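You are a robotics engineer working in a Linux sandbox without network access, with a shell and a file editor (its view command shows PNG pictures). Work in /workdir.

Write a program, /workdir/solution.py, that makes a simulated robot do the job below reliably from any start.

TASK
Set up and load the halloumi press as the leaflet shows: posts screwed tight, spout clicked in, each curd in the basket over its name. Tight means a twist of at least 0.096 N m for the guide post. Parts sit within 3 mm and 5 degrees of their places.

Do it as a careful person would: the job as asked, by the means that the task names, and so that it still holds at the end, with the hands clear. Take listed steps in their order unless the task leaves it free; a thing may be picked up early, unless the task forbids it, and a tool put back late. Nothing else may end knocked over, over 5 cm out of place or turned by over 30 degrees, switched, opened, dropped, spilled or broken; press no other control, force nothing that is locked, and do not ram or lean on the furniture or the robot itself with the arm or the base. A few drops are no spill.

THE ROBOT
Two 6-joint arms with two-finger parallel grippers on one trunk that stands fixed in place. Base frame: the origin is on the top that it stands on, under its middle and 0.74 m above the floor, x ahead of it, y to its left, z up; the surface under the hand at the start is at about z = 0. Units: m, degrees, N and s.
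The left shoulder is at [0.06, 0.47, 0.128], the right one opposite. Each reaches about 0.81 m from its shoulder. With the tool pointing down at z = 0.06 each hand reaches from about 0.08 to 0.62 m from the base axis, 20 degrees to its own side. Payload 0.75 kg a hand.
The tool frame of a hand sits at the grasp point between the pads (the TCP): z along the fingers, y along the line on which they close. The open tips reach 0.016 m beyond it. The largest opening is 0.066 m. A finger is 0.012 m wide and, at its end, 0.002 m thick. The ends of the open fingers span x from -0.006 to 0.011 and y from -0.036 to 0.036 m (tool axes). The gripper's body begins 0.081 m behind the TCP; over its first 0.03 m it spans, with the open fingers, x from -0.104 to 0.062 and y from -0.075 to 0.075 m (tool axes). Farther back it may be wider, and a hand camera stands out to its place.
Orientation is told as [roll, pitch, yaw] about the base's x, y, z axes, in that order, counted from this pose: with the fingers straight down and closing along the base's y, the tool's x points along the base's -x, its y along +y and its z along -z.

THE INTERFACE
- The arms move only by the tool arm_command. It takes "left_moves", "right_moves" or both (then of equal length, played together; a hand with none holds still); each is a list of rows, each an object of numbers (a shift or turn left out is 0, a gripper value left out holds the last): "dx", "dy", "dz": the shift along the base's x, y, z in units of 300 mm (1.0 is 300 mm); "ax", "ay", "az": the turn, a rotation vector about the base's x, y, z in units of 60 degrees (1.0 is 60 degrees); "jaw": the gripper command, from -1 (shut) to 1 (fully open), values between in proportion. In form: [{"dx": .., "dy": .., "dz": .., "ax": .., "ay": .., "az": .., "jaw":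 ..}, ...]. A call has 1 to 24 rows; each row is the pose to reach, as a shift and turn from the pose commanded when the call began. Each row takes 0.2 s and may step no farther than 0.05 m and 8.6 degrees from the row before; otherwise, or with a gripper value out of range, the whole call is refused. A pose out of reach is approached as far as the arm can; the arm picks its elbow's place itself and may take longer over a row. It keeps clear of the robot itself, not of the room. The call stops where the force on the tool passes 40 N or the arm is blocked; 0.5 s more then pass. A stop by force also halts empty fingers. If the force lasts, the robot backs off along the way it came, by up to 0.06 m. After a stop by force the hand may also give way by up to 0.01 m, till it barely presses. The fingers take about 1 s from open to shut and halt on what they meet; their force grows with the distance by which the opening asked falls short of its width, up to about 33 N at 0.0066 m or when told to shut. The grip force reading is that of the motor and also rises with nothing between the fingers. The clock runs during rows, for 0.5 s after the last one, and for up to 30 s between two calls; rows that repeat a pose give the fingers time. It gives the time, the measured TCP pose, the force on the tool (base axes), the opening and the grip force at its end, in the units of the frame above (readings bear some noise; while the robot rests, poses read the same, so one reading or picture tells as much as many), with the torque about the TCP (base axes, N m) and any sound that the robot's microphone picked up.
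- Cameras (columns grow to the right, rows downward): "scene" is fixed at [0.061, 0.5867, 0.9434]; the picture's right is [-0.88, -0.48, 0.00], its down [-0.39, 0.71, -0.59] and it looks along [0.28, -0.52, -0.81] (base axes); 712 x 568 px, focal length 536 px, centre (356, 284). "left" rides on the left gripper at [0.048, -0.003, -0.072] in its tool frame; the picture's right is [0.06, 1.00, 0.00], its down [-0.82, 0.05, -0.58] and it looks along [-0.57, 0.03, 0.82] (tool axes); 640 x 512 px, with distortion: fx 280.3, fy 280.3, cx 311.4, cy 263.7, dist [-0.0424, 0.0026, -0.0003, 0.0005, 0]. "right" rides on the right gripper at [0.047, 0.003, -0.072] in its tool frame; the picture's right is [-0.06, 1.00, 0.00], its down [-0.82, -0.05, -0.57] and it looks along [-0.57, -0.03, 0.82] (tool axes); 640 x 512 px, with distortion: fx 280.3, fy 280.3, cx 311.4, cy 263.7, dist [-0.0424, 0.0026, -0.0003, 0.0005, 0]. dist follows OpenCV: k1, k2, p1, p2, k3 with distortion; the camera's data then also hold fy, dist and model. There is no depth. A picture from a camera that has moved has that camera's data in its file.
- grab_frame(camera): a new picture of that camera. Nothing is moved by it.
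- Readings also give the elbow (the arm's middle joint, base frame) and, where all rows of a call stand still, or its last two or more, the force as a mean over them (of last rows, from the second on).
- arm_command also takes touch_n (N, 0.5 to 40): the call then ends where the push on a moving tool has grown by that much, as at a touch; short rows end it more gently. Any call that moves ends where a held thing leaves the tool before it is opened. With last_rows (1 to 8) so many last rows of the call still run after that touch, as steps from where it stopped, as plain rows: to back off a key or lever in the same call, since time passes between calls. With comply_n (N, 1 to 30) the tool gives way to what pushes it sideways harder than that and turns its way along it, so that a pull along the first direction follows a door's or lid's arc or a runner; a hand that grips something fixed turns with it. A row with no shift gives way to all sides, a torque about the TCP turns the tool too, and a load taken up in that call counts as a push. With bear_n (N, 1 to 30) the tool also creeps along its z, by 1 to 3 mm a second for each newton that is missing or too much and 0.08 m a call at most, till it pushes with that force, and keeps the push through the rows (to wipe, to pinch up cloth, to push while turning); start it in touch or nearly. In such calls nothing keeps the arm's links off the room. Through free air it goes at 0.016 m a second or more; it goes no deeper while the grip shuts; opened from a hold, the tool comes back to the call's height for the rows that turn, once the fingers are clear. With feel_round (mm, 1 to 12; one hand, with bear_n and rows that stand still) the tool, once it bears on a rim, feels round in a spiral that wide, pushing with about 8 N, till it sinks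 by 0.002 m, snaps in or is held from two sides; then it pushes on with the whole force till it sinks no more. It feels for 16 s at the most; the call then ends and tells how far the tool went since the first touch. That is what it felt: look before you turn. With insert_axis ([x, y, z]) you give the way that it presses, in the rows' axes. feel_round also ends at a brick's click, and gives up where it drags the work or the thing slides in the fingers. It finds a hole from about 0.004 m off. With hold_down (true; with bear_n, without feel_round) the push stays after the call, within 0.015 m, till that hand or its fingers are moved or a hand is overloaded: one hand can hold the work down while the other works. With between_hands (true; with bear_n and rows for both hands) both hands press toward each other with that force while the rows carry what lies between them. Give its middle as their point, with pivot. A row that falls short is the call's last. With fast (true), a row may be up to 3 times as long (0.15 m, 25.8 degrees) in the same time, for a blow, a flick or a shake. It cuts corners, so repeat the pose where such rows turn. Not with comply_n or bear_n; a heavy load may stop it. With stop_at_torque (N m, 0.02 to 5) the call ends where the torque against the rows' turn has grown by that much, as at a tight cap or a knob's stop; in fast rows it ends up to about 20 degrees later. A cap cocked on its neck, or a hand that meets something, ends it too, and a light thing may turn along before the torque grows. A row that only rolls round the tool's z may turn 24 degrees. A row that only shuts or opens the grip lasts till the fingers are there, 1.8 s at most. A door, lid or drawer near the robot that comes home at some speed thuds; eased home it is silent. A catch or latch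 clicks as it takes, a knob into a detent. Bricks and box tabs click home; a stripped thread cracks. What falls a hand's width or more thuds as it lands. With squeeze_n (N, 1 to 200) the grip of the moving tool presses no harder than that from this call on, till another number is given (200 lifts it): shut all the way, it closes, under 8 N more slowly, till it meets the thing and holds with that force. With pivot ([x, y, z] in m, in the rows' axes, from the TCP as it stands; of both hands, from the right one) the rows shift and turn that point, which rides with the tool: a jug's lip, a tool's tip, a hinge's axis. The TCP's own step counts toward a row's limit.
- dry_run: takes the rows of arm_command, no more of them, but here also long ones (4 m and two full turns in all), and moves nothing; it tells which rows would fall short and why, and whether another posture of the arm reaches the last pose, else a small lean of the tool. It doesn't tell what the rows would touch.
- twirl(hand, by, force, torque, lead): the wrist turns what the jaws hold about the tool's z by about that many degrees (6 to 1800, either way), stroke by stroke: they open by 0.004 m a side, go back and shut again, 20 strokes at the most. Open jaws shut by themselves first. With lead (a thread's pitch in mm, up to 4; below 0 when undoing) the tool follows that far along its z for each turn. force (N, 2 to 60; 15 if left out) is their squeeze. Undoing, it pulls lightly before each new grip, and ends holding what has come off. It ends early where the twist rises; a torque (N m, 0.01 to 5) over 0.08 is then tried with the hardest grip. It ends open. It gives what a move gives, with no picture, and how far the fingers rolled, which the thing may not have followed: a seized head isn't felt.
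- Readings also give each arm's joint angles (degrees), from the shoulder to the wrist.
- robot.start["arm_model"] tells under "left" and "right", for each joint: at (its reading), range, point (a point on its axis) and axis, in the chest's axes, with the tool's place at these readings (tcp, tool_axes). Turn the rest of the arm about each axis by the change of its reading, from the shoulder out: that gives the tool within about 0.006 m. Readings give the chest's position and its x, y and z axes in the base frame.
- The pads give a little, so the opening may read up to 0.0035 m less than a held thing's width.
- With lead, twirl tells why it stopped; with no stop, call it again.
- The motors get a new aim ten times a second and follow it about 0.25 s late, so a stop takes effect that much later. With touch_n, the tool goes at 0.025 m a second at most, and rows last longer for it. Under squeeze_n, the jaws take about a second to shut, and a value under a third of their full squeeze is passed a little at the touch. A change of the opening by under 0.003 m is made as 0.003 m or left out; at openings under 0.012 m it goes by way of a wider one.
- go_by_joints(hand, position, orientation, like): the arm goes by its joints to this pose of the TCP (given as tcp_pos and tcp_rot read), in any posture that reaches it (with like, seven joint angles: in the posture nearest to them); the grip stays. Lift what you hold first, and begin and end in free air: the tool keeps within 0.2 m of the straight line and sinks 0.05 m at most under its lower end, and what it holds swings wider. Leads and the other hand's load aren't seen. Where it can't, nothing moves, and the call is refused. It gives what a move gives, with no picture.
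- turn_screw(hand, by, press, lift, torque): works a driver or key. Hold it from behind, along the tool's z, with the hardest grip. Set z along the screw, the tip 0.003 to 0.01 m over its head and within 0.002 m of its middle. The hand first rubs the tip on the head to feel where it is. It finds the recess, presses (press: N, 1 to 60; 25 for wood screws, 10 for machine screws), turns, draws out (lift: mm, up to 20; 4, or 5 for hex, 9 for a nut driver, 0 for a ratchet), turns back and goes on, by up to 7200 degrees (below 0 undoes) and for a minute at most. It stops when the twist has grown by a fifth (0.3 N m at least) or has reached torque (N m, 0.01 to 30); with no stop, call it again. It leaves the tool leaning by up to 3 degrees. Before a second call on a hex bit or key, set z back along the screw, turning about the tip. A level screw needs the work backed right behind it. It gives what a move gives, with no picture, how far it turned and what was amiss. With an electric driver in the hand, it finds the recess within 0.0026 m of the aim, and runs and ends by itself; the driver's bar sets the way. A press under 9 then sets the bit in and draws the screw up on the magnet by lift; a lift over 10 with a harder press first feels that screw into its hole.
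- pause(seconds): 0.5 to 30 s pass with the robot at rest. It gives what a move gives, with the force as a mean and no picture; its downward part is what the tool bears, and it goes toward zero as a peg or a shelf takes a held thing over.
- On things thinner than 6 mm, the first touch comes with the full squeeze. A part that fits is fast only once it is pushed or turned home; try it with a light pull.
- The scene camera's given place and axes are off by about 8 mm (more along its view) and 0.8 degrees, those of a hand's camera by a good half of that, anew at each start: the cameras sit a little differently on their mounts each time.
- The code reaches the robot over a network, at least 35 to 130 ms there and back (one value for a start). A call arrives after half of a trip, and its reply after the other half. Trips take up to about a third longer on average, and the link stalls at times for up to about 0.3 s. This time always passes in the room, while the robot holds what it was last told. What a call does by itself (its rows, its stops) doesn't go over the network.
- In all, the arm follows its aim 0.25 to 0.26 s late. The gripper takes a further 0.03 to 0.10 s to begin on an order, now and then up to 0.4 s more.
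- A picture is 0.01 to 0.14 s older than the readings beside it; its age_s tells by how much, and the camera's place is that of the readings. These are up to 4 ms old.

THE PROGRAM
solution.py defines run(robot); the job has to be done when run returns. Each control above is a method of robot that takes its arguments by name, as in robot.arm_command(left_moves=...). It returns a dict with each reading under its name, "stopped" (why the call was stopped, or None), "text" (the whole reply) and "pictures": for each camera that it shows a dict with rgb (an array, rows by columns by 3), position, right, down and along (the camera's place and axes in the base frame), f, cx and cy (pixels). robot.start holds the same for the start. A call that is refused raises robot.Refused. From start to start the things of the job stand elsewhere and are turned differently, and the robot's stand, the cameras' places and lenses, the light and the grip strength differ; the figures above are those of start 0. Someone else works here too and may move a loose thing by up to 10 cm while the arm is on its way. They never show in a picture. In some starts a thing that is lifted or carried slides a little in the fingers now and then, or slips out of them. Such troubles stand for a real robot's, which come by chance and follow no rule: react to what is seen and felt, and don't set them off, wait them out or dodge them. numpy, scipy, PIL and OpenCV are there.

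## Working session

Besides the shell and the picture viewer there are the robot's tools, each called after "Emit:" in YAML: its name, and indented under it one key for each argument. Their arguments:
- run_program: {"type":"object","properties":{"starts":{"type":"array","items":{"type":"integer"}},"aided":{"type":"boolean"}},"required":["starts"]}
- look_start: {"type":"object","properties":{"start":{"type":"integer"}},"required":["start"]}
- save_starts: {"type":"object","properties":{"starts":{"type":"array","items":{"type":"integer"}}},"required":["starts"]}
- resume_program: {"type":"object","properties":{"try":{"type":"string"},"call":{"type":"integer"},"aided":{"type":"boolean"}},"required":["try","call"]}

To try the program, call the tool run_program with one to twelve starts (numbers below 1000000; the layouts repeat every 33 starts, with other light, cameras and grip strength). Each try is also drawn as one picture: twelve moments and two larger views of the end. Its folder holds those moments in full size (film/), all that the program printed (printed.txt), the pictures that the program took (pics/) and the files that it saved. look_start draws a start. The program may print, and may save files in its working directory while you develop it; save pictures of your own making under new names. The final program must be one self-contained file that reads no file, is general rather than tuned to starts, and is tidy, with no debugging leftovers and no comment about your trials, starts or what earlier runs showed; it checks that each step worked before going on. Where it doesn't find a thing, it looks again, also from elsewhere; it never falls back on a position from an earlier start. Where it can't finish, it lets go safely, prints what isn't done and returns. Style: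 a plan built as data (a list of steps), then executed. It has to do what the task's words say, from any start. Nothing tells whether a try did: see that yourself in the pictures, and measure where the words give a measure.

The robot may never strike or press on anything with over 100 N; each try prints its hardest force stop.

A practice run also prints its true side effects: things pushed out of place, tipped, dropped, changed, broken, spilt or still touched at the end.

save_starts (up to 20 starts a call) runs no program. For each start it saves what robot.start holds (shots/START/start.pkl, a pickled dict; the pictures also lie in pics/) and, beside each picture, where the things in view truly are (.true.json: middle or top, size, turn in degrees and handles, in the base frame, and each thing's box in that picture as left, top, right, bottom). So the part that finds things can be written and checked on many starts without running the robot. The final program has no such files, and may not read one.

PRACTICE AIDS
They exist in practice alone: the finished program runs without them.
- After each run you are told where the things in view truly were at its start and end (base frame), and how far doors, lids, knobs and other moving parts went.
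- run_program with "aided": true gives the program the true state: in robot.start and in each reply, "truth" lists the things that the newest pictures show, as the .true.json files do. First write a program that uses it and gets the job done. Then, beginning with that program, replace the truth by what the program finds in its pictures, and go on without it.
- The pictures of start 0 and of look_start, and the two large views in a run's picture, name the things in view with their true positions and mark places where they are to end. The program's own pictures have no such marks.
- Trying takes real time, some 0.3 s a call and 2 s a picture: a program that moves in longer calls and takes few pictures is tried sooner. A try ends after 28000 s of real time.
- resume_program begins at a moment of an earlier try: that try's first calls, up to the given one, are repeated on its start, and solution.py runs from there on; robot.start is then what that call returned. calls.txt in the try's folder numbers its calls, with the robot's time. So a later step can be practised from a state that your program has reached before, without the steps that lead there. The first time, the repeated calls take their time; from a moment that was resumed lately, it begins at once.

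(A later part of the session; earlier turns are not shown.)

Emit:
run_program:
  starts: [203,207,211,213,215,218,219,223,225,227,228,230]
  aided: true

```text
start 203: the program ran to its end; ended at 6540 s after 2424 calls; force stops 0; side effects: hp curd0 was dropped, not set down; hp curd3 was dropped, not set down; hp curd2 was dropped, not set down; hp weight1 was dropped, not set down; picture: runs/040_start203/film.png
truly, at the start (base frame, m): draining board middle [0.402, 0.007, 0.048], turned -94.0 degrees; whey cup middle [0.248, -0.1, 0.023], turned -86.0 degrees; rush basket middle [0.244, 0.339, 0.018], turned 30.0 degrees; plain curd middle [0.251, -0.311, 0.022], turned -151.0 degrees; curd follower middle [0.237, 0.236, 0.015], turned 161.0 degrees; rush basket middle [0.347, 0.252, 0.018], turned -163.0 degrees; mint curd middle [0.083, -0.139, 0.022], turned -101.0 degrees; curd follower middle [0.079, 0.103, 0.015], turned -148.0 degrees; rush basket middle [0.323, 0.451, 0.018], turned 163.0 degrees; plain curd middle [0.586, -0.39, 0.022], turned 21.0 degrees; curd follower middle [0.248, 0.075, 0.015], turned -94.0 degrees; rush basket middle [0.438, 0.332, 0.018], turned 33.0 degrees; chilli curd middle [0.345, -0.353, 0.022], turned 47.0 degrees; curd follower middle [0.631, 0.31, 0.015], turned 70.0 degrees; press beam middle [0.17, 0.0, 0.028], turned -90.0 degrees; press weight middle [0.253, -0.404, 0.015], turned -173.0 degrees
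truly, at the end (base frame, m): draining board middle [0.402, 0.007, 0.048], turned -94.0 degrees; whey cup middle [0.337, 0.012, 0.031], turned -82.0 degrees; rush basket middle [0.433, -0.094, 0.103], turned -79.0 degrees; plain curd middle [0.44, -0.028, 0.111], turned -157.0 degrees; curd follower middle [0.435, -0.094, 0.148], turned -158.0 degrees; rush basket middle [0.445, 0.038, 0.103], turned 101.0 degrees; mint curd middle [0.445, 0.038, 0.111], turned 64.0 degrees; curd follower middle [0.444, 0.037, 0.148], turned -23.0 degrees; rush basket middle [0.449, 0.103, 0.103], turned 144.0 degrees; plain curd middle [0.449, 0.103, 0.111], turned 48.0 degrees; curd follower middle [0.449, 0.103, 0.148], turned -46.0 degrees; rush basket middle [0.44, -0.029, 0.103], turned -92.0 degrees; chilli curd middle [0.434, -0.094, 0.111], turned -114.0 degrees; curd follower middle [0.44, -0.029, 0.148], turned -29.0 degrees; press beam middle [0.441, 0.005, 0.19], turned -94.0 degrees; press weight middle [0.437, -0.06, 0.194], turned -88.0 degrees
[2117]   FAILED make_room no hand can bring the weight to its place
[2145]   FAILED make_room no hand can bring the weight to its place
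[2172]   FAILED make_room no hand can bring the weight to its place
[2200]   FAILED make_room no hand can bring the weight to its place
[2228]   FAILED make_room no hand can bring the weight to its place
[2255]   FAILED make_room no hand can bring the weight to its place
[2283]   FAILED make_room no hand can bring the weight to its place
[2311]   FAILED make_room no hand can bring the weight to its place
[2339]   FAILED make_room no hand can bring the weight to its place
[2339] GIVEN UP 17 no hand can bring the weight to its place
[2420] cup, spout at end: 0.24 0.17
[2420] END

start 207: the program ran to its end; ended at 6391 s after 2382 calls; force stops 0; side effects: none; picture: runs/040_start207/film.png
truly, at the start (base frame, m): draining board middle [0.472, -0.051, 0.048], turned -89.0 degrees; whey cup middle [0.312, -0.131, 0.023], turned -92.0 degrees; rush basket middle [0.156, 0.201, 0.018], turned 82.0 degrees; plain curd middle [0.469, -0.575, 0.022], turned -151.0 degrees; curd follower middle [0.367, 0.343, 0.015], turned 136.0 degrees; rush basket middle [0.222, 0.336, 0.018], turned 34.0 degrees; mint curd middle [0.171, -0.304, 0.022], turned -136.0 degrees; curd follower middle [0.128, 0.028, 0.015], turned -160.0 degrees; rush basket middle [0.537, 0.204, 0.018], turned -145.0 degrees; plain curd middle [0.326, -0.325, 0.028], turned -64.0 degrees; curd follower middle [0.438, 0.223, 0.015], turned 122.0 degrees; rush basket middle [0.322, 0.239, 0.018], turned -121.0 degrees; chilli curd middle [0.218, -0.422, 0.022], turned -111.0 degrees; curd follower middle [0.613, 0.335, 0.015], turned -122.0 degrees; press beam middle [0.228, -0.052, 0.028], turned -91.0 degrees; press weight middle [0.27, -0.538, 0.015], turned 158.0 degrees
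truly, at the end (base frame, m): draining board middle [0.475, -0.053, 0.048], turned -88.0 degrees; whey cup middle [0.41, -0.055, 0.031], turned -42.0 degrees; rush basket middle [0.51, 0.048, 0.103], turned 31.0 degrees; plain curd middle [0.51, 0.048, 0.111], turned -108.0 degrees; curd follower middle [0.521, -0.149, 0.148], turned -10.0 degrees; rush basket middle [0.514, -0.019, 0.103], turned 96.0 degrees; mint curd middle [0.513, -0.019, 0.111], turned -154.0 degrees; curd follower middle [0.512, 0.05, 0.148], turned -41.0 degrees; rush basket middle [0.517, -0.084, 0.103], turned 160.0 degrees; plain curd middle [0.518, -0.083, 0.111], turned -143.0 degrees; curd follower middle [0.514, -0.017, 0.148], turned 169.0 degrees; rush basket middle [0.52, -0.15, 0.103], turned -179.0 degrees; chilli curd middle [0.521, -0.149, 0.111], turned -45.0 degrees; curd follower middle [0.518, -0.083, 0.148], turned 67.0 degrees; press beam middle [0.516, -0.05, 0.19], turned -87.0 degrees; press weight middle [0.519, -0.115, 0.194], turned 135.0 degrees
[2379] cup, spout at end: 0.12 0.13
[2379] DONE

start 211: the program ran to its end; ended at 4759 s after 1605 calls; force stops 0; side effects: none; picture: runs/040_start211/film.png
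truly, at the start (base frame, m): draining board middle [0.457, 0.063, 0.048], turned -91.0 degrees; whey cup middle [0.267, -0.01, 0.023], turned -92.0 degrees; rush basket middle [0.621, 0.496, 0.018], turned 74.0 degrees; plain curd middle [0.38, -0.175, 0.028], turned -94.0 degrees; curd follower middle [0.279, 0.144, 0.015], turned -119.0 degrees; rush basket middle [0.345, 0.293, 0.018], turned -99.0 degrees; mint curd middle [0.458, -0.409, 0.022], turned 46.0 degrees; curd follower middle [0.256, 0.37, 0.015], turned 7.0 degrees; rush basket middle [0.507, 0.392, 0.018], turned -23.0 degrees; plain curd middle [0.566, -0.234, 0.026], turned 149.0 degrees; curd follower middle [0.342, 0.423, 0.015], turned 156.0 degrees; rush basket middle [0.463, 0.293, 0.018], turned -93.0 degrees; chilli curd middle [0.4, -0.265, 0.022], turned -63.0 degrees; curd follower middle [0.664, 0.337, 0.015], turned 91.0 degrees; press beam middle [0.142, -0.014, 0.028], turned 110.0 degrees; press weight middle [0.181, -0.342, 0.015], turned -53.0 degrees
truly, at the end (base frame, m): draining board middle [0.456, 0.066, 0.048], turned -91.0 degrees; rush basket middle [0.496, 0.098, 0.103], turned -39.0 degrees; plain curd middle [0.497, 0.166, 0.111], turned 13.0 degrees; curd follower middle [0.279, 0.144, 0.015], turned -119.0 degrees; mint curd middle [0.493, -0.029, 0.132], turned 46.0 degrees; curd follower middle [0.256, 0.37, 0.015], turned 7.0 degrees; rush basket middle [0.408, -0.002, 0.027], turned 170.0 degrees; plain curd middle [0.566, -0.235, 0.026], turned 149.0 degrees; curd follower middle [0.342, 0.423, 0.015], turned 156.0 degrees; rush basket middle [0.494, -0.034, 0.103], turned -59.0 degrees; chilli curd middle [0.4, -0.265, 0.022], turned -63.0 degrees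; curd follower middle [0.664, 0.337, 0.015], turned 91.0 degrees; press beam middle [0.142, -0.014, 0.028], turned 110.0 degrees; press weight middle [0.181, -0.342, 0.015], turned -53.0 degrees; press weight middle [0.31, -0.281, 0.015], turned -72.0 degrees; guide post middle [0.494, -0.091, 0.148], turned -62.0 degrees
[813]   FAILED make_room no hand can bring the basket to its place
[830]   FAILED make_room no hand can bring the basket to its place
[848]   FAILED make_room no hand can bring the basket to its place
[866]   FAILED make_room no hand can bring the basket to its place
[884]   FAILED make_room no hand can bring the basket to its place
[902]   FAILED make_room no hand can bring the basket to its place
[920]   FAILED make_room no hand can bring the basket to its place
[938]   FAILED make_room no hand can bring the basket to its place
[956]   FAILED make_room no hand can bring the basket to its place
[956] GIVEN UP 6 no hand can bring the basket to its place
[1604] GIVEN UP 9 a curd isn't found

start 213: the program ran to its end; ended at 6514 s after 2378 calls; force stops 0; side effects: none; picture: runs/040_start213/film.png
truly, at the start (base frame, m): draining board middle [0.42, -0.05, 0.048], turned -90.0 degrees; whey cup middle [0.229, -0.098, 0.023], turned 18.0 degrees; rush basket middle [0.256, 0.048, 0.018], turned -171.0 degrees; plain curd middle [0.54, -0.29, 0.028], turned -111.0 degrees; curd follower middle [0.567, 0.414, 0.015], turned -5.0 degrees; rush basket middle [0.373, 0.356, 0.018], turned -102.0 degrees; mint curd middle [0.365, -0.512, 0.022], turned -123.0 degrees; curd follower middle [0.66, 0.228, 0.015], turned 8.0 degrees; rush basket middle [0.448, 0.191, 0.018], turned 29.0 degrees; plain curd middle [0.566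, -0.398, 0.022], turned 155.0 degrees; curd follower middle [0.176, 0.25, 0.015], turned 120.0 degrees; rush basket middle [0.552, 0.233, 0.018], turned -112.0 degrees; chilli curd middle [0.607, -0.485, 0.022], turned 11.0 degrees; curd follower middle [0.355, 0.243, 0.015], turned 87.0 degrees; press beam middle [0.125, -0.088, 0.028], turned -85.0 degrees; press weight middle [0.347, -0.437, 0.015], turned 179.0 degrees
truly, at the end (base frame, m): draining board middle [0.42, -0.05, 0.048], turned -90.0 degrees; whey cup middle [0.355, -0.05, 0.031], turned -146.0 degrees; rush basket middle [0.459, 0.049, 0.103], turned 117.0 degrees; plain curd middle [0.46, -0.083, 0.111], turned 166.0 degrees; curd follower middle [0.459, -0.017, 0.148], turned 16.0 degrees; rush basket middle [0.459, -0.018, 0.103], turned 139.0 degrees; mint curd middle [0.459, -0.017, 0.111], turned 65.0 degrees; curd follower middle [0.459, -0.084, 0.148], turned 1.0 degrees; rush basket middle [0.46, -0.149, 0.103], turned -121.0 degrees; plain curd middle [0.459, 0.051, 0.111], turned -57.0 degrees; curd follower middle [0.458, -0.149, 0.148], turned 8.0 degrees; rush basket middle [0.46, -0.083, 0.103], turned -88.0 degrees; chilli curd middle [0.458, -0.149, 0.111], turned -52.0 degrees; curd follower middle [0.458, 0.049, 0.148], turned -168.0 degrees; press beam middle [0.46, -0.05, 0.19], turned -90.0 degrees; press weight middle [0.461, 0.016, 0.194], turned 179.0 degrees
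[2375] cup, spout at end: 0.19 0.17
[2375] DONE

start 215: the program ran to its end; ended at 7970 s after 2654 calls; force stops 0; side effects: none; picture: runs/040_start215/film.png
truly, at the start (base frame, m): draining board middle [0.453, 0.047, 0.048], turned -94.0 degrees; whey cup middle [0.292, 0.045, 0.023], turned -103.0 degrees; rush basket middle [0.518, 0.389, 0.018], turned 54.0 degrees; plain curd middle [0.669, -0.328, 0.022], turned -62.0 degrees; curd follower middle [0.364, 0.421, 0.015], turned -113.0 degrees; rush basket middle [0.368, 0.33, 0.018], turned -79.0 degrees; mint curd middle [0.176, -0.124, 0.022], turned -93.0 degrees; curd follower middle [0.224, 0.477, 0.015], turned 69.0 degrees; rush basket middle [0.461, 0.282, 0.018], turned -85.0 degrees; plain curd middle [0.5, -0.316, 0.022], turned -87.0 degrees; curd follower middle [0.437, 0.416, 0.015], turned -6.0 degrees; rush basket middle [0.639, 0.376, 0.018], turned -41.0 degrees; chilli curd middle [0.215, -0.199, 0.028], turned 91.0 degrees; curd follower middle [0.4, 0.5, 0.015], turned -166.0 degrees; press beam middle [0.167, 0.169, 0.028], turned 102.0 degrees; press weight middle [0.3, -0.351, 0.015], turned 40.0 degrees
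truly, at the end (base frame, m): draining board middle [0.455, 0.046, 0.048], turned -94.0 degrees; whey cup middle [0.39, 0.051, 0.031], turned -113.0 degrees; rush basket middle [0.497, 0.075, 0.103], turned -41.0 degrees; plain curd middle [0.002, -0.345, 0.022], turned -73.0 degrees; curd follower middle [0.403, -0.062, 0.015], turned 132.0 degrees; rush basket middle [0.492, 0.01, 0.103], turned -40.0 degrees; mint curd middle [0.497, 0.075, 0.111], turned 88.0 degrees; curd follower middle [0.224, 0.477, 0.015], turned 69.0 degrees; rush basket middle [0.488, -0.056, 0.103], turned -83.0 degrees; plain curd middle [0.501, 0.142, 0.111], turned -15.0 degrees; curd follower middle [0.497, 0.076, 0.148], turned -101.0 degrees; rush basket middle [0.502, 0.142, 0.103], turned 36.0 degrees; chilli curd middle [0.486, -0.056, 0.111], turned 55.0 degrees; curd follower middle [0.502, 0.141, 0.148], turned 106.0 degrees; press beam middle [0.167, 0.169, 0.028], turned 102.0 degrees; press weight middle [0.299, -0.352, 0.015], turned 39.0 degrees
[1792]   FAILED make_room no hand can bring the curd to its place
[1818]   FAILED make_room no hand can bring the curd to its place
[1844]   FAILED make_room no hand can bring the curd to its place
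[1870]   FAILED make_room no hand can bring the curd to its place
[1896]   FAILED make_room no hand can bring the curd to its place
[1922]   FAILED make_room no hand can bring the curd to its place
[1948]   FAILED make_room no hand can bring the curd to its place
[1974]   FAILED make_room no hand can bring the curd to its place
[2000]   FAILED make_room no hand can bring the curd to its place
[2000] GIVEN UP 10 no hand can bring the curd to its place
[2481]   FAILED make_room no hand can bring the follower to its place
[2497]   FAILED make_room no hand can bring the follower to its place
[2513]   FAILED make_room no hand can bring the follower to its place
[2528]   FAILED make_room no hand can bring the follower to its place
[2547]   FAILED make_room no hand can bring the follower to its place
[2567]   FAILED make_room no hand can bring the follower to its place
[2582]   FAILED make_room no hand can bring the follower to its place
[2596]   FAILED make_room no hand can bring the follower to its place
[2612]   FAILED make_room no hand can bring the follower to its place
[2612] GIVEN UP 15 no hand can bring the follower to its place
[2651] cup, spout at end: 0.19 0.07
[2651] END

start 218: the program ran to its end; ended at 7997 s after 2878 calls; force stops 0; side effects: none; picture: runs/040_start218/film.png
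truly, at the start (base frame, m): draining board middle [0.421, -0.05, 0.048], turned -90.0 degrees; whey cup middle [0.627, -0.286, 0.023], turned -98.0 degrees; rush basket middle [0.067, 0.099, 0.018], turned 175.0 degrees; plain curd middle [0.721, -0.293, 0.022], turned -27.0 degrees; curd follower middle [0.171, 0.198, 0.015], turned 44.0 degrees; rush basket middle [0.211, 0.376, 0.018], turned 70.0 degrees; mint curd middle [0.491, -0.464, 0.022], turned -51.0 degrees; curd follower middle [0.407, 0.198, 0.015], turned 94.0 degrees; rush basket middle [0.491, 0.391, 0.018], turned -135.0 degrees; plain curd middle [0.429, -0.274, 0.028], turned -75.0 degrees; curd follower middle [0.298, 0.182, 0.015], turned -74.0 degrees; rush basket middle [0.497, 0.235, 0.018], turned -30.0 degrees; chilli curd middle [0.267, -0.357, 0.022], turned -64.0 degrees; curd follower middle [0.618, 0.291, 0.015], turned -169.0 degrees; press beam middle [0.25, -0.053, 0.028], turned -96.0 degrees; press weight middle [0.216, -0.457, 0.015], turned 23.0 degrees
truly, at the end (base frame, m): draining board middle [0.421, -0.051, 0.048], turned -90.0 degrees; whey cup middle [0.356, -0.051, 0.031], turned -78.0 degrees; rush basket middle [0.46, 0.049, 0.103], turned 76.0 degrees; plain curd middle [0.461, -0.083, 0.111], turned -70.0 degrees; curd follower middle [0.46, 0.048, 0.148], turned 38.0 degrees; rush basket middle [0.46, -0.15, 0.103], turned -58.0 degrees; mint curd middle [0.462, -0.018, 0.111], turned 151.0 degrees; curd follower middle [0.461, -0.15, 0.148], turned -46.0 degrees; rush basket middle [0.461, -0.083, 0.103], turned 110.0 degrees; plain curd middle [0.461, 0.049, 0.111], turned -100.0 degrees; curd follower middle [0.461, -0.084, 0.148], turned -133.0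 degrees; rush basket middle [0.462, -0.017, 0.103], turned -3.0 degrees; chilli curd middle [0.461, -0.149, 0.111], turned 49.0 degrees; curd follower middle [0.462, -0.017, 0.148], turned -177.0 degrees; press beam middle [0.461, -0.051, 0.19], turned -90.0 degrees; press weight middle [0.462, -0.117, 0.194], turned -115.0 degrees
[2874] cup, spout at end: 0.30 0.14
[2874] DONE

start 219: the program ran to its end; ended at 6337 s after 2403 calls; force stops 0; side effects: none; picture: runs/040_start219/film.png
truly, at the start (base frame, m): draining board middle [0.459, -0.028, 0.048], turned -93.0 degrees; whey cup middle [0.233, -0.38, 0.023], turned 66.0 degrees; rush basket middle [0.321, 0.243, 0.018], turned -167.0 degrees; plain curd middle [0.693, -0.316, 0.022], turned -111.0 degrees; curd follower middle [0.2, 0.257, 0.015], turned 65.0 degrees; rush basket middle [0.457, 0.271, 0.018], turned 173.0 degrees; mint curd middle [0.298, -0.511, 0.022], turned 57.0 degrees; curd follower middle [0.41, 0.396, 0.015], turned 177.0 degrees; rush basket middle [0.716, 0.305, 0.018], turned -175.0 degrees; plain curd middle [0.479, -0.402, 0.022], turned 36.0 degrees; curd follower middle [0.314, 0.338, 0.015], turned 28.0 degrees; rush basket middle [0.602, 0.281, 0.018], turned 114.0 degrees; chilli curd middle [0.109, -0.028, 0.022], turned 8.0 degrees; curd follower middle [0.59, 0.381, 0.015], turned -57.0 degrees; press beam middle [0.22, -0.05, 0.028], turned -90.0 degrees; press weight middle [0.388, -0.41, 0.015], turned 86.0 degrees
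truly, at the end (base frame, m): draining board middle [0.458, -0.029, 0.048], turned -93.0 degrees; whey cup middle [0.393, -0.024, 0.031], turned -104.0 degrees; rush basket middle [0.495, -0.064, 0.103], turned 121.0 degrees; plain curd middle [0.495, -0.064, 0.111], turned 11.0 degrees; curd follower middle [0.489, -0.132, 0.148], turned -45.0 degrees; rush basket middle [0.498, 0.001, 0.103], turned 52.0 degrees; mint curd middle [0.499, 0.002, 0.111], turned -130.0 degrees; curd follower middle [0.497, 0.002, 0.148], turned 82.0 degrees; rush basket middle [0.492, -0.129, 0.103], turned -179.0 degrees; plain curd middle [0.504, 0.067, 0.111], turned 139.0 degrees; curd follower middle [0.493, -0.065, 0.148], turned 83.0 degrees; rush basket middle [0.503, 0.068, 0.103], turned 112.0 degrees; chilli curd middle [0.492, -0.131, 0.111], turned -77.0 degrees; curd follower middle [0.502, 0.067, 0.148], turned 6.0 degrees; press beam middle [0.497, -0.032, 0.19], turned -93.0 degrees; press weight middle [0.501, 0.034, 0.194], turned 112.0 degrees
[2400] cup, spout at end: 0.33 0.09
[2400] DONE

start 223: the program ran to its end; ended at 6502 s after 2394 calls; force stops 0; side effects: none; picture: runs/040_start223/film.png
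truly, at the start (base frame, m): draining board middle [0.461, 0.053, 0.048], turned -87.0 degrees; whey cup middle [0.288, -0.054, 0.023], turned -71.0 degrees; rush basket middle [0.128, 0.163, 0.018], turned -18.0 degrees; plain curd middle [0.424, -0.387, 0.022], turned -121.0 degrees; curd follower middle [0.302, 0.32, 0.015], turned -134.0 degrees; rush basket middle [0.426, 0.466, 0.018], turned 98.0 degrees; mint curd middle [0.512, -0.408, 0.022], turned 176.0 degrees; curd follower middle [0.307, 0.423, 0.015], turned -161.0 degrees; rush basket middle [0.482, 0.311, 0.018], turned -170.0 degrees; plain curd middle [0.329, -0.3, 0.022], turned -68.0 degrees; curd follower middle [0.623, 0.475, 0.015], turned -101.0 degrees; rush basket middle [0.599, 0.309, 0.018], turned 1.0 degrees; chilli curd middle [0.647, -0.294, 0.022], turned -164.0 degrees; curd follower middle [0.624, 0.395, 0.015], turned -174.0 degrees; press beam middle [0.21, 0.087, 0.028], turned -91.0 degrees; press weight middle [0.464, -0.28, 0.015], turned -17.0 degrees
truly, at the end (base frame, m): draining board middle [0.456, 0.053, 0.048], turned -88.0 degrees; whey cup middle [0.391, 0.049, 0.031], turned -79.0 degrees; rush basket middle [0.492, 0.153, 0.103], turned 43.0 degrees; plain curd middle [0.495, 0.021, 0.111], turned 27.0 degrees; curd follower middle [0.499, -0.044, 0.148], turned -73.0 degrees; rush basket middle [0.494, 0.087, 0.103], turned -14.0 degrees; mint curd middle [0.495, 0.085, 0.111], turned 50.0 degrees; curd follower middle [0.492, 0.153, 0.148], turned -148.0 degrees; rush basket middle [0.498, -0.045, 0.103], turned -168.0 degrees; plain curd middle [0.492, 0.153, 0.111], turned 134.0 degrees; curd follower middle [0.497, 0.02, 0.148], turned -122.0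 degrees; rush basket middle [0.496, 0.022, 0.103], turned 2.0 degrees; chilli curd middle [0.499, -0.046, 0.111], turned 143.0 degrees; curd follower middle [0.494, 0.086, 0.148], turned 157.0 degrees; press beam middle [0.496, 0.053, 0.19], turned -88.0 degrees; press weight middle [0.494, 0.118, 0.194], turned 108.0 degrees
[2391] cup, spout at end: 0.40 0.28
[2391] DONE

start 225: the program ran to its end; ended at 5482 s after 2073 calls; force stops 0; side effects: none; picture: runs/040_start225/film.png
truly, at the start (base frame, m): draining board middle [0.431, 0.091, 0.048], turned -90.0 degrees; whey cup middle [0.281, -0.024, 0.023], turned -84.0 degrees; rush basket middle [0.277, 0.238, 0.018], turned -110.0 degrees; plain curd middle [0.603, -0.261, 0.022], turned -128.0 degrees; curd follower middle [0.35, 0.518, 0.015], turned -30.0 degrees; rush basket middle [0.479, 0.461, 0.018], turned -64.0 degrees; mint curd middle [0.376, -0.343, 0.022], turned 101.0 degrees; curd follower middle [0.328, 0.346, 0.015], turned -171.0 degrees; rush basket middle [0.511, 0.345, 0.018], turned 92.0 degrees; plain curd middle [0.236, -0.129, 0.028], turned 163.0 degrees; curd follower middle [0.226, 0.426, 0.015], turned 89.0 degrees; rush basket middle [0.604, 0.355, 0.018], turned 81.0 degrees; chilli curd middle [0.382, -0.149, 0.028], turned 159.0 degrees; curd follower middle [0.642, 0.437, 0.015], turned 2.0 degrees; press beam middle [0.196, 0.109, 0.028], turned -93.0 degrees; press weight middle [0.16, -0.215, 0.015], turned -121.0 degrees
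truly, at the end (base frame, m): draining board middle [0.431, 0.091, 0.048], turned -90.0 degrees; whey cup middle [0.365, 0.092, 0.031], turned -70.0 degrees; rush basket middle [0.47, 0.123, 0.103], turned 160.0 degrees; plain curd middle [0.471, 0.057, 0.111], turned 172.0 degrees; curd follower middle [0.472, 0.19, 0.148], turned 77.0 degrees; mint curd middle [0.472, 0.125, 0.111], turned 45.0 degrees; curd follower middle [0.47, 0.058, 0.148], turned 112.0 degrees; rush basket middle [0.47, 0.057, 0.103], turned 70.0 degrees; curd follower middle [0.47, -0.009, 0.148], turned -47.0 degrees; rush basket middle [0.469, -0.008, 0.103], turned 96.0 degrees; chilli curd middle [0.47, -0.008, 0.111], turned 131.0 degrees; curd follower middle [0.471, 0.124, 0.148], turned -51.0 degrees; press beam middle [0.472, 0.09, 0.19], turned 90.0 degrees; press weight middle [0.472, 0.155, 0.194], turned -122.0 degrees; press weight middle [0.472, 0.024, 0.194], turned -49.0 degrees; whey spout middle [0.395, 0.091, 0.074], turned -90.0 degrees
[2070] cup, spout at end: 0.14 0.09
[2070] DONE

start 227: the program ran to its end; ended at 6575 s after 2414 calls; force stops 0; side effects: hp curd2 was dropped, not set down; hp curd3 was dropped, not set down; hp curd0 was dropped, not set down; hp curd1 was dropped, not set down; picture: runs/040_start227/film.png
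truly, at the start (base frame, m): draining board middle [0.371, 0.0, 0.048], turned -90.0 degrees; whey cup middle [0.178, -0.043, 0.023], turned -171.0 degrees; rush basket middle [0.056, 0.281, 0.018], turned 131.0 degrees; plain curd middle [0.474, -0.489, 0.022], turned -156.0 degrees; curd follower middle [0.185, 0.101, 0.015], turned 98.0 degrees; rush basket middle [0.31, 0.237, 0.018], turned 33.0 degrees; mint curd middle [0.195, -0.145, 0.022], turned 9.0 degrees; curd follower middle [0.594, 0.336, 0.015], turned -20.0 degrees; rush basket middle [0.263, 0.342, 0.018], turned 95.0 degrees; plain curd middle [0.293, -0.467, 0.022], turned 166.0 degrees; curd follower middle [0.193, 0.189, 0.015], turned -173.0 degrees; rush basket middle [0.433, 0.239, 0.018], turned 168.0 degrees; chilli curd middle [0.403, -0.373, 0.022], turned -31.0 degrees; curd follower middle [0.391, 0.364, 0.015], turned -51.0 degrees; press beam middle [0.091, -0.023, 0.028], turned 86.0 degrees; press weight middle [0.08, -0.251, 0.015], turned 174.0 degrees
truly, at the end (base frame, m): draining board middle [0.369, -0.004, 0.048], turned -91.0 degrees; whey cup middle [0.304, -0.003, 0.032], turned -165.0 degrees; rush basket middle [0.41, 0.094, 0.103], turned 39.0 degrees; plain curd middle [0.407, -0.038, 0.111], turned -147.0 degrees; curd follower middle [0.408, -0.038, 0.148], turned 96.0 degrees; rush basket middle [0.408, -0.038, 0.103], turned -58.0 degrees; mint curd middle [0.408, 0.028, 0.111], turned 57.0 degrees; curd follower middle [0.408, 0.029, 0.148], turned -89.0 degrees; rush basket middle [0.409, 0.028, 0.103], turned 4.0 degrees; plain curd middle [0.411, 0.095, 0.111], turned 113.0 degrees; curd follower middle [0.41, 0.094, 0.148], turned 104.0 degrees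; rush basket middle [0.407, -0.104, 0.103], turned -42.0 degrees; chilli curd middle [0.407, -0.104, 0.111], turned 157.0 degrees; curd follower middle [0.407, -0.104, 0.148], turned -103.0 degrees; press beam middle [0.408, -0.004, 0.19], turned 89.0 degrees; press weight middle [0.407, -0.07, 0.194], turned -127.0 degrees
[2411] cup, spout at end: 0.38 0.13
[2411] DONE

start 228: the program ran to its end; ended at 4873 s after 1609 calls; force stops 0; side effects: none; picture: runs/040_start228/film.png
truly, at the start (base frame, m): draining board middle [0.439, 0.049, 0.048], turned -89.0 degrees; whey cup middle [0.287, -0.092, 0.023], turned -97.0 degrees; rush basket middle [0.196, 0.285, 0.018], turned -47.0 degrees; plain curd middle [0.164, -0.171, 0.022], turned -81.0 degrees; curd follower middle [0.338, 0.328, 0.015], turned -141.0 degrees; rush basket middle [0.542, 0.445, 0.018], turned -50.0 degrees; mint curd middle [0.147, 0.198, 0.022], turned 177.0 degrees; curd follower middle [0.38, 0.465, 0.015], turned 65.0 degrees; rush basket middle [0.476, 0.288, 0.018], turned 59.0 degrees; plain curd middle [0.398, -0.457, 0.022], turned 95.0 degrees; curd follower middle [0.201, 0.414, 0.015], turned 159.0 degrees; rush basket middle [0.644, 0.337, 0.018], turned -73.0 degrees; chilli curd middle [0.431, -0.188, 0.028], turned 52.0 degrees; curd follower middle [0.296, 0.421, 0.015], turned 43.0 degrees; press beam middle [0.22, 0.05, 0.028], turned -90.0 degrees; press weight middle [0.121, 0.035, 0.015], turned -101.0 degrees
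truly, at the end (base frame, m): draining board middle [0.441, 0.051, 0.048], turned -90.0 degrees; whey cup middle [0.376, 0.05, 0.031], turned -68.0 degrees; rush basket middle [0.48, 0.017, 0.103], turned 28.0 degrees; plain curd middle [0.202, 0.39, 0.022], turned -57.0 degrees; curd follower middle [0.338, 0.328, 0.015], turned -141.0 degrees; rush basket middle [0.483, 0.15, 0.103], turned -43.0 degrees; mint curd middle [0.147, 0.198, 0.022], turned 177.0 degrees; curd follower middle [0.38, 0.465, 0.015], turned 65.0 degrees; rush basket middle [0.479, -0.048, 0.103], turned 66.0 degrees; plain curd middle [0.398, -0.457, 0.022], turned 95.0 degrees; curd follower middle [0.186, 0.43, 0.015], turned 163.0 degrees; rush basket middle [0.48, 0.084, 0.103], turned -135.0 degrees; chilli curd middle [0.431, -0.188, 0.028], turned 52.0 degrees; curd follower middle [0.296, 0.421, 0.015], turned 43.0 degrees; press beam middle [0.22, 0.05, 0.028], turned -90.0 degrees; press weight middle [0.121, 0.036, 0.015], turned -101.0 degrees
[1608] GIVEN UP 8 a curd isn't found

start 230: the program ran to its end; ended at 5396 s after 2012 calls; force stops 0; side effects: none; picture: runs/040_start230/film.png
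truly, at the start (base frame, m): draining board middle [0.38, -0.039, 0.048], turned 94.0 degrees; whey cup middle [0.146, -0.103, 0.023], turned 84.0 degrees; rush basket middle [0.123, 0.16, 0.018], turned -122.0 degrees; plain curd middle [0.609, -0.327, 0.022], turned 81.0 degrees; rush basket middle [0.316, 0.254, 0.018], turned 179.0 degrees; mint curd middle [0.36, -0.317, 0.028], turned 127.0 degrees; curd follower middle [0.35, 0.394, 0.015], turned 132.0 degrees; rush basket middle [0.408, 0.214, 0.018], turned -92.0 degrees; plain curd middle [0.603, -0.469, 0.022], turned -83.0 degrees; curd follower middle [0.51, 0.235, 0.015], turned 36.0 degrees; rush basket middle [0.656, 0.24, 0.018], turned 42.0 degrees; chilli curd middle [0.444, -0.361, 0.022], turned -10.0 degrees; curd follower middle [0.544, 0.11, 0.015], turned 90.0 degrees; press beam middle [0.22, -0.05, 0.028], turned -90.0 degrees; press weight middle [0.426, -0.539, 0.015], turned 132.0 degrees; press weight middle [0.358, -0.438, 0.015], turned 100.0 degrees
truly, at the end (base frame, m): draining board middle [0.377, -0.046, 0.048], turned 92.0 degrees; whey cup middle [0.443, -0.043, 0.031], turned -163.0 degrees; rush basket middle [0.342, -0.147, 0.103], turned 83.0 degrees; plain curd middle [0.337, -0.013, 0.111], turned -70.0 degrees; curd follower middle [0.333, 0.05, 0.148], turned 98.0 degrees; rush basket middle [0.339, -0.08, 0.103], turned 98.0 degrees; mint curd middle [0.285, -0.053, 0.022], turned 31.0 degrees; curd follower middle [0.336, -0.014, 0.148], turned -173.0 degrees; rush basket middle [0.337, -0.015, 0.103], turned 7.0 degrees; plain curd middle [0.342, -0.146, 0.111], turned -58.0 degrees; curd follower middle [0.342, -0.146, 0.148], turned 83.0 degrees;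 rush basket middle [0.334, 0.05, 0.103], turned 110.0 degrees; chilli curd middle [0.333, 0.051, 0.111], turned 104.0 degrees; curd follower middle [0.544, 0.11, 0.015], turned 90.0 degrees; press beam middle [0.311, 0.299, 0.028], turned 135.0 degrees; press weight middle [0.426, -0.539, 0.015], turned 132.0 degrees
[1277]   FAILED make_room no hand can bring the curd to its place
[1300]   FAILED make_room no hand can bring the curd to its place
[1319]   FAILED make_room no hand can bring the curd to its place
[1338]   FAILED make_room no hand can bring the curd to its place
[1355]   FAILED make_room no hand can bring the curd to its place
[1376]   FAILED make_room no hand can bring the curd to its place
[1392]   FAILED make_room no hand can bring the curd to its place
[1409]   FAILED make_room no hand can bring the curd to its place
[1409] GIVEN UP 9 no hand can bring the curd to its place
[2010] cup, spout at end: 0.28 0.11
[2010] END
```

```bash
cd /workdir; cp solution.py dev_040.py; cp final_039.py solution.py; cat runs/040_start*/log.txt | grep -c DROP; for s in 203 211 215 228 230; do echo == $s; grep -h "DROP\|GIVEN\|stray.*reach 0.[01]\|=== STEP" runs/040_start$s/log.txt | awk '/DROP|GIVEN|stray/' | cut -c1-110 | tail -22 | grep -B3 "GIVEN" ; done
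```

```text
75
== 203
[1611]     stray curd reach 0.07 merit 0.90 [327.  -87.8  22.5] lean 0
[2035] DROP weight [516. -43. 215.] lean 8
[2105]     stray weight reach 0.07 merit 0.66 [512.3 -49.2  17. ] lean 0
[2339] GIVEN UP 17 no hand can bring the weight to its place
== 211
[650]     stray basket reach 0.07 merit 0.91 [391.2 254.4  18.7] lean 1
[749] DROP basket [423.  23. 142.] lean 1
[813]     stray basket reach 0.07 merit 0.80 [409.2  -2.   27. ] lean 85
[956] GIVEN UP 6 no hand can bring the basket to its place
--
[1090]     stray curd reach 0.07 merit 0.88 [ 325.5 -119.1   23.4] lean 84
[1218] DROP curd [481. -22. 291.] lean 10
[1314]     stray curd reach 0.07 merit 0.29 [520.3 136.7 107.1] lean 82
[1604] GIVEN UP 9 a curd isn't found
== 215
[1689]     stray curd reach 0.07 merit 0.31 [ 475.7 -233.1   20.9] lean 94
[1740]     stray curd reach 0.07 merit 0.33 [ 48.1 245.1  36.5] lean 84
[1777]     stray curd reach 0.07 merit 0.90 [   4.3 -342.2   22.9] lean 83
[2000] GIVEN UP 10 no hand can bring the curd to its place
--
[2370] DROP follower [408. -51. 173.] lean 1
[2423]     stray follower reach 0.07 merit 0.49 [521.1 -92.6 100.5] lean 139
[2469]     stray follower reach 0.07 merit 0.85 [410.1 -66.3  18. ] lean 122
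[2612] GIVEN UP 15 no hand can bring the follower to its place
== 228
[1543]     stray curd reach 0.07 merit 0.34 [ 242.6 -698.    27. ] lean 178
[1574]     stray curd reach 0.07 merit 0.41 [ 567.2 -666.2   24.3] lean 74
[1608]     stray curd reach 0.07 merit 0.34 [  88.8 -627.6   25.8] lean 9
[1608] GIVEN UP 8 a curd isn't found
== 230
[1096] DROP curd [160. -97. 160.] lean 1
[1149]     stray curd reach 0.07 merit 0.79 [168.4 -76.   23.4] lean 3
[1232]     stray curd reach 0.07 merit 0.94 [285.7 -57.3  23.7] lean 82
[1409] GIVEN UP 9 no hand can bring the curd to its place
```

```bash
cd /workdir && cat src/f_finding.py
```

```text
# -------------------------------------------------------------------- finding

@dataclass
class Looks:
    """How a kind of thing rests on the table and shows from above."""
    count: int
    rest: np.ndarray
    levels: tuple
    yaws: np.ndarray
    play: dict
    tints: list


def yaws_of(step, span=360):
    return np.arange(0, span, step) * DEG


def resting(kind, pitch, roll=0):
    """The pose in which the kind rests on the table when it is tipped over by so many degrees."""
    T = pose(rotation=about_y(pitch * DEG) @ about_x(roll * DEG))
    return shifted(T, -apply(T, np.vstack(SHAPES[kind].lofts))[:, 2].min() * UP)


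TIPPINGS = {"post": [(93.9,)], "cup": [(85.8,), (180,)], "spout": [(-90,), (175,), (0, 90), (0, -90)],
            "basket": [(83.5,), (180,)], "curd": [(85,), (180,)], "follower": [(123.7,), (180,)],
            "beam": [(90,)], "weight": [(90,)]}
RESTS = {kind: [pose(), *[resting(kind, *angles) for angles in tippings]] for kind, tippings in TIPPINGS.items()}
PROPPED = {kind: [resting(kind, 0, 20)] if kind == "beam" else [resting(kind, pitch) for pitch in (25, 45, 65)]
           for kind in RESTS}
CURD_TINTS = {"plain": (0.5, -0.23, -0.31), "mint": (0.45, -0.29, -0.08), "chilli": (0.35, 0.03, -0.02)}
LOOKS = {
    "board": Looks(1, pose(), (88, 10), yaws_of(3), dict(x=8, y=8, yaw=3), [(0.17, 0, 0.08)]),
    "leaflet": Looks(1, pose(), (4,), np.arange(-30, 31, 3) * DEG, dict(x=8, y=30, yaw=3), [(0.5, -0.23, -0.31)]),
    "slate": Looks(1, pose(), (4,), yaws_of(3, 180), dict(x=8, y=6, yaw=3), [(-0.25, -0.25, -0.38)]),
    "beam": Looks(1, pose(), (15,), yaws_of(3, 180), dict(x=5, y=8, yaw=2), [(-0.2, 0.04, -0.14)]),
    "curd": Looks(4, pose(), (45,), yaws_of(360), dict(x=5, y=5), list(CURD_TINTS.values())),
    "cup": Looks(1, pose(), (45,), yaws_of(360), dict(x=5, y=5), [(-0.1, -0.2, -0.3)]),
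    "weight": Looks(2, pose(), (32,), yaws_of(360), dict(x=5, y=5), [(-0.55, -0.18, -0.29)]),
    "basket": Looks(4, pose(), (32,), yaws_of(360), dict(x=5, y=5), [(-0.3, -0.09, 0.1)]),
    "follower": Looks(4, pose(), (10, 32), yaws_of(360), dict(x=5, y=5), [(0.22, -0.05, 0.05)]),
    "post": Looks(2, RESTS["post"][1], (15,), yaws_of(6), dict(x=8, y=5, z=1, pitch=1, yaw=5), [(0.0, 0.02, 0.18)]),
    "spout": Looks(1, pose(), (10,), yaws_of(10), dict(x=5, y=5, yaw=8),
                   [(-0.5, 0.36, 0.2), (-0.2, 0.25, 0.1), (0.3, 0.15, 0.0), (0.45, -0.15, -0.2)]),
}
UNEVEN = dict(z=4, roll=14, pitch=14)
TINT_SPREAD = np.array([0.3, 0.08, 0.1], np.float32)
FLOORS = (2, 10, DECK + 3)
TRUST = (0, 0.55, 0.8, 1)
CELL = 2.5 * MM
SCENERY = ("board", "leaflet", "slate")
LEAST_MERIT = {"leaflet": 0.2, "slate": 0.3, "board": 0.3, "spout": 0.65}
TABLE_TOP = np.array([[-0.05, -0.72], [0.84, 0.72]])


def likeness(tint, kinds):
    """From 0 to 1: how like one of these tints, and how unlike the table's, each tint is."""
    own, table = [np.min([(((tint - np.float32(kind)) / TINT_SPREAD) ** 2).sum(-1) for kind in group], 0)
                  for group in (kinds, [(-0.15, 0, 0), (0.1, 0, 0)])]
    return (table + 0.2) / (table + 0.6) / (1 + own / 4) ** 2


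def learn_table_tint(arm, views):
    grid = np.stack(np.meshgrid(np.arange(0.1, 0.7, 0.02), np.arange(-0.6, 0.6, 0.02), [0.0]), -1)[:, :, 0]
    tints = []
    for view in views:
        pixels, shown = view.shows(grid)
        tints.append(view.tint(pixels)[shown & (norm(grid - view.eye) < 0.5)])
    arm.table_tint = arm.table_tint + np.median(np.vstack(tints), 0)


class TopView:
    """The pictures laid over each other on level planes, in which only edges at that height coincide."""

    def __init__(self, views, area, screens=()):
        self.views, self.corner, self.screens, self.levels = views, area[0], screens, {}
        self.grid = np.stack(np.meshgrid(*[np.arange(*ends, CELL) for ends in area.T]), -1)

    def shadow(self, view, height):
        """Where the screens hide the plane at this height."""
        mask = np.zeros(self.grid.shape[:2], np.uint8)
        for screen in self.screens:
            for loft in screen.shape.lofts:
                corners = apply(screen.pose, loft) - view.eye
                depth = view.eye[2] - height
                if corners[:, 2].max() > -depth:
                    cast = view.eye[:2] + corners[:, :2] * depth / (-corners[:, 2:]).clip(0.02, depth)
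                    cv2.fillConvexPoly(mask, cv2.convexHull(((cast - self.corner) / CELL).astype(np.int32)), 1)
        return mask > 0

    def level(self, millimetres):
        """The mean tint, and the mean edge strength as a vector of twice the edge's angle."""
        if millimetres not in self.levels:
            points = np.dstack([self.grid, np.full(self.grid.shape[:2], millimetres * MM)]).astype(np.float32)
            sums = np.zeros((*points.shape[:2], 6), np.float32)
            for view in self.views:
                pixels, shown = view.shows(points)
                rays = (view.eye - points).astype(np.float32)
                shown &= ~self.shadow(view, millimetres * MM)
                weight = shown * (rays[..., 2] / (rays ** 2).sum(2) ** 1.5) ** 2
                colour = view.sample(pixels)
                dx, dy = [cv2.Sobel(colour, -1, *axis, scale=0.125) / (colour[..., :1] + 30)
                          for axis in ((1, 0), (0, 1))]
                edge = np.dstack([(dx * dx - dy * dy).sum(2), 2 * (dx * dy).sum(2)])
                edge /= norm(edge)[..., None] + 0.03 ** 2
                sums += np.dstack([view.tint(pixels), edge, np.ones_like(weight)]) * weight[..., None]
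            means = sums[..., :5] / (sums[..., 5:] + 1)
            self.levels[millimetres] = means[..., :3], cv2.GaussianBlur(means[..., 3:], (0, 0), 0.8)
        return self.levels[millimetres]

    def candidates(self, kind, count, looks, floor=0):
        """The poses at which the kind's outline and tint match best, on a floor so many millimetres high."""
        shape, rest = SHAPES[kind], looks.rest
        facing = shape.normals @ rest[2, :3] > 0.05
        shown = (facing[:, 0] != facing[:, 1]) | (shape.crease & facing.any(1))
        points, tangents = apply(rest, shape.points[shown]), shape.tangents[shown] @ rest[:3, :3].T
        gaps = np.abs(points[:, 2:] - np.array(looks.levels) * MM)
        shown = (gaps.min(1) < 9 * MM) & (np.abs(tangents[:, 2]) < 0.7)
        points, tangents, tier = points[shown], tangents[shown], gaps.argmin(1)[shown]
        skin = apply(rest, shape.skin)
        skin = skin[np.abs(skin[:, 2] - looks.levels[0] * MM) < 25 * MM]
        middle = skin.mean(0) * [1, 1, 0]
        half = int(norm((np.vstack([points, skin]) - middle)[:, :2]).max() / CELL) + 2

        def correlate(image, places, weights, yaw):
            kernel = np.zeros((2 * half + 1, 2 * half + 1), np.float32)
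            cells = np.rint((places - middle) @ about_z(yaw).T / CELL).astype(int) + half
            np.add.at(kernel, (cells[:, 1], cells[:, 0]), weights)
            return cv2.filter2D(image, -1, kernel, borderType=cv2.BORDER_CONSTANT)

        tint = likeness(self.level(floor + looks.levels[0])[0], looks.tints)
        maps = [self.level(floor + height)[1] for height in looks.levels]
        best, best_yaw = np.zeros((2, *tint.shape))
        for yaw in looks.yaws:
            angles = 2 * (np.arctan2(tangents[:, 1], tangents[:, 0]) + yaw) + np.pi
            edges = sum(correlate(maps[k][..., i], points[tier == k], wave(angles[tier == k]), yaw)
                        for k in range(len(maps)) for i, wave in enumerate((np.cos, np.sin)))
            score = edges / len(points) * (0.2 + correlate(tint, skin, 1 / len(skin), yaw))
            best, best_yaw = np.maximum(best, score), np.where(score > best, yaw, best_yaw)
        poses = []
        for _ in range(count):
            cell = np.unravel_index(best.argmax(), best.shape)
            for flip in (0, np.pi)[:1 + (len(looks.yaws) > 1 and shape.radius < 0.1)]:
                spot = pose((*self.grid[cell], floor * MM), about_z(best_yaw[cell] + flip))
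                poses.append(spot @ shifted(rest, -middle))
            best[norm(self.grid - self.grid[cell]) < 0.02] = 0
        return poses


def nearest_views(views, point, count):
    shown = [view for view in views if view.shows(point[None, None])[1].all()]
    return sorted(shown, key=lambda view: norm(view.eye - point))[:count]


def tints_of(thing, views, others=()):
    """Tints of the thing's skin where the pictures show it."""
    skin = apply(thing.pose, thing.shape.skin[::1 + len(thing.shape.skin) // 400])
    tints = [np.zeros((0, 3))]
    for view in views:
        pixels, shown = view.shows(skin[None])
        shown &= ~view.hidden(skin, [(body.shape, body.pose) for body in (thing, *others)])
        tints.append(view.tint(pixels)[shown])
    return np.vstack(tints)


def merit_of(thing, found, views, others):
    """How well a fitted thing matches the pictures, by the share of its edges that was found and by its tint."""
    tints = tints_of(thing, views, others)
    return found * (0.7 + likeness(tints, LOOKS[thing.kind].tints).mean()) if len(tints) else 0.0


def flavour_of(curd, views, others):
    _, red, yellow = tints_of(curd, nearest_views(views, curd.centre, 4), others).T
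    if len(red) == 0:
        return curd.flavour
    return "mint" if np.percentile(yellow - red, 80) > 0.16 else "chilli" if np.percentile(red, 80) > 0.03 else "plain"


def name_patch(board, y):
    """A grid of points over the name under the ring at y."""
    across, up = np.meshgrid(np.sign(y) * NAME_Y[abs(y)] + np.arange(-21, 21, 0.5), np.arange(66, 79, 0.5))
    return apply(board.pose, np.dstack([np.full(up.shape, FRONT), across, up]) * MM)


def redness_of_ink(patch, view):
    """How much redder the letters in the patch are than the wood round them."""
    tints = view.tint(view.project(patch)).reshape(-1, 3)
    dark, light = np.array_split(tints[tints[:, 0].argsort()], 4)[::3]
    ink = dark.mean(0) - light.mean(0)
    return ink[1] / max(-ink[0], 0.2)


def share_on_slate(kind, T, others):
    """How much of the thing's underside lies over the slate."""
    skin = apply(T, SHAPES[kind].skin)
    underside = skin[skin[:, 2] < skin[:, 2].min() + 8 * MM]
    half = SHAPES["slate"].skin.max(0) + 2 * MM
    return max([np.mean((np.abs(apply(inverse(slate.pose), underside)) < half)[:, :2].all(1))
                for slate in others if slate.kind == "slate"], default=0.0)


def fit_near(kind, T, views, play, others):
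    """The thing fitted to the pictures within the play round this pose, and how well it matches them."""
    shape = SHAPES[kind]
    views = nearest_views(views, apply(T, shape.centre), 8 if shape.radius > 0.1 else 4)
    spread = spread_of(**play, axes=about_z(heading(T @ inverse(LOOKS[kind].rest))), pivot=T[:3, :3] @ shape.centre)
    T = search(shape, T, views, spread, others)
    T, found = refine(shape, T, views, T, spread / 2, others)
    thing = Thing(kind, T)
    return thing, merit_of(thing, found, views, others)


def overlaps(thing, other):
    """Whether the two would take up much the same place, as seen from above."""
    apart = norm(thing.centre - other.centre) > thing.shape.radius + other.shape.radius
    if apart or "slate" in (thing.kind, other.kind):
        return False
    small, large = sorted((thing, other), key=lambda body: body.shape.radius)
    gaps = cKDTree(apply(large.pose, large.shape.skin)[:, :2]).query(apply(small.pose, small.shape.skin)[:, :2])[0]
    return np.mean(gaps < 3 * MM) > 0.4


def find_things(views, wanted, known):
    """Looks for the wanted numbers of each kind among the known things. Gives those that it is sure of."""
    screens = [thing for thing in known if thing.kind in SCENERY]
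    top, fits, found = TopView(views, TABLE_TOP, screens), [], []
    for kind, count in wanted.items():
        for T in top.candidates(kind, count + 4, LOOKS[kind]):
            share = share_on_slate(kind, T, screens)
            play = LOOKS[kind].play | (UNEVEN if 0 < share < 0.65 else {})
            fits.append(fit_near(kind, shifted(T, SLATE_TOP * MM * min(1, 2 * share) * UP), views, play, screens))
    for thing, merit in sorted(fits, key=lambda fit: -fit[1]):
        taken = sum(other.kind == thing.kind for other in found) == wanted[thing.kind]
        likely = merit > LEAST_MERIT.get(thing.kind, 0.45)
        if likely and not taken and not any(overlaps(thing, other) for other in known + found):
            found.append(thing)
    for curd in (thing for thing in found if thing.kind == "curd"):
        curd.flavour = flavour_of(curd, views, [other for other in known + found if other is not curd])
    return found


def looks_at_rest(kind, rest):
    """How the kind shows from above when it rests like this."""
    if np.allclose(rest, LOOKS[kind].rest):
        return LOOKS[kind]
    top, turns = int(apply(rest, SHAPES[kind].skin)[:, 2].max() / MM), Thing(kind, rest).turns
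    return replace(LOOKS[kind], rest=rest, levels=range(top - 3, 0, -12), yaws=yaws_of(6 if turns else 360),
                   play=dict(x=6, y=6, yaw=5 * turns))


def find_stray(thing, views, known, middle, reach):
    """The best fit, and its merit, of a thing that was moved or fell: at its last pose, or within the reach round
    the middle, on the table or the board, in any rest or else propped up by something.
    It counts for less if few pictures show it, or if they show another flavour."""
    kind, screens = thing.kind, [other for other in known if other.kind in SCENERY]
    board = next(other for other in screens if other.kind == "board")
    top = TopView(views, (middle[:2] + [[-reach], [reach]]).clip(*TABLE_TOP), screens)

    def rated(fit, merit):
        alien = thing.flavour and thing.flavour != flavour_of(fit, views, known)
        return fit, merit * TRUST[len(nearest_views(views, fit.centre, 3))] * (0.5 if alien else 1)

    fits = [rated(*fit_near(kind, thing.pose, views, dict(x=6, y=6, yaw=4 * thing.turns) | UNEVEN, known))]
    for rests in (RESTS[kind], PROPPED[kind]):
        for rest, floor in itertools.product(rests, FLOORS):
            looks = looks_at_rest(kind, rest)
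            for T in top.candidates(kind, 3, looks, floor):
                on_board = (np.abs(apply(inverse(board.pose), Thing(kind, T).centre))[:2] < DECK_HALF).all()
                if on_board == (floor > DECK):
                    fit, merit = fit_near(kind, T, views, looks.play | UNEVEN, known)
                    if not any(overlaps(fit, other) for other in known if other is not board):
                        fits.append(rated(fit, merit))
        best = max(fits, key=lambda option: option[1])
        if best[1] > 0.8:
            break
    return best
```

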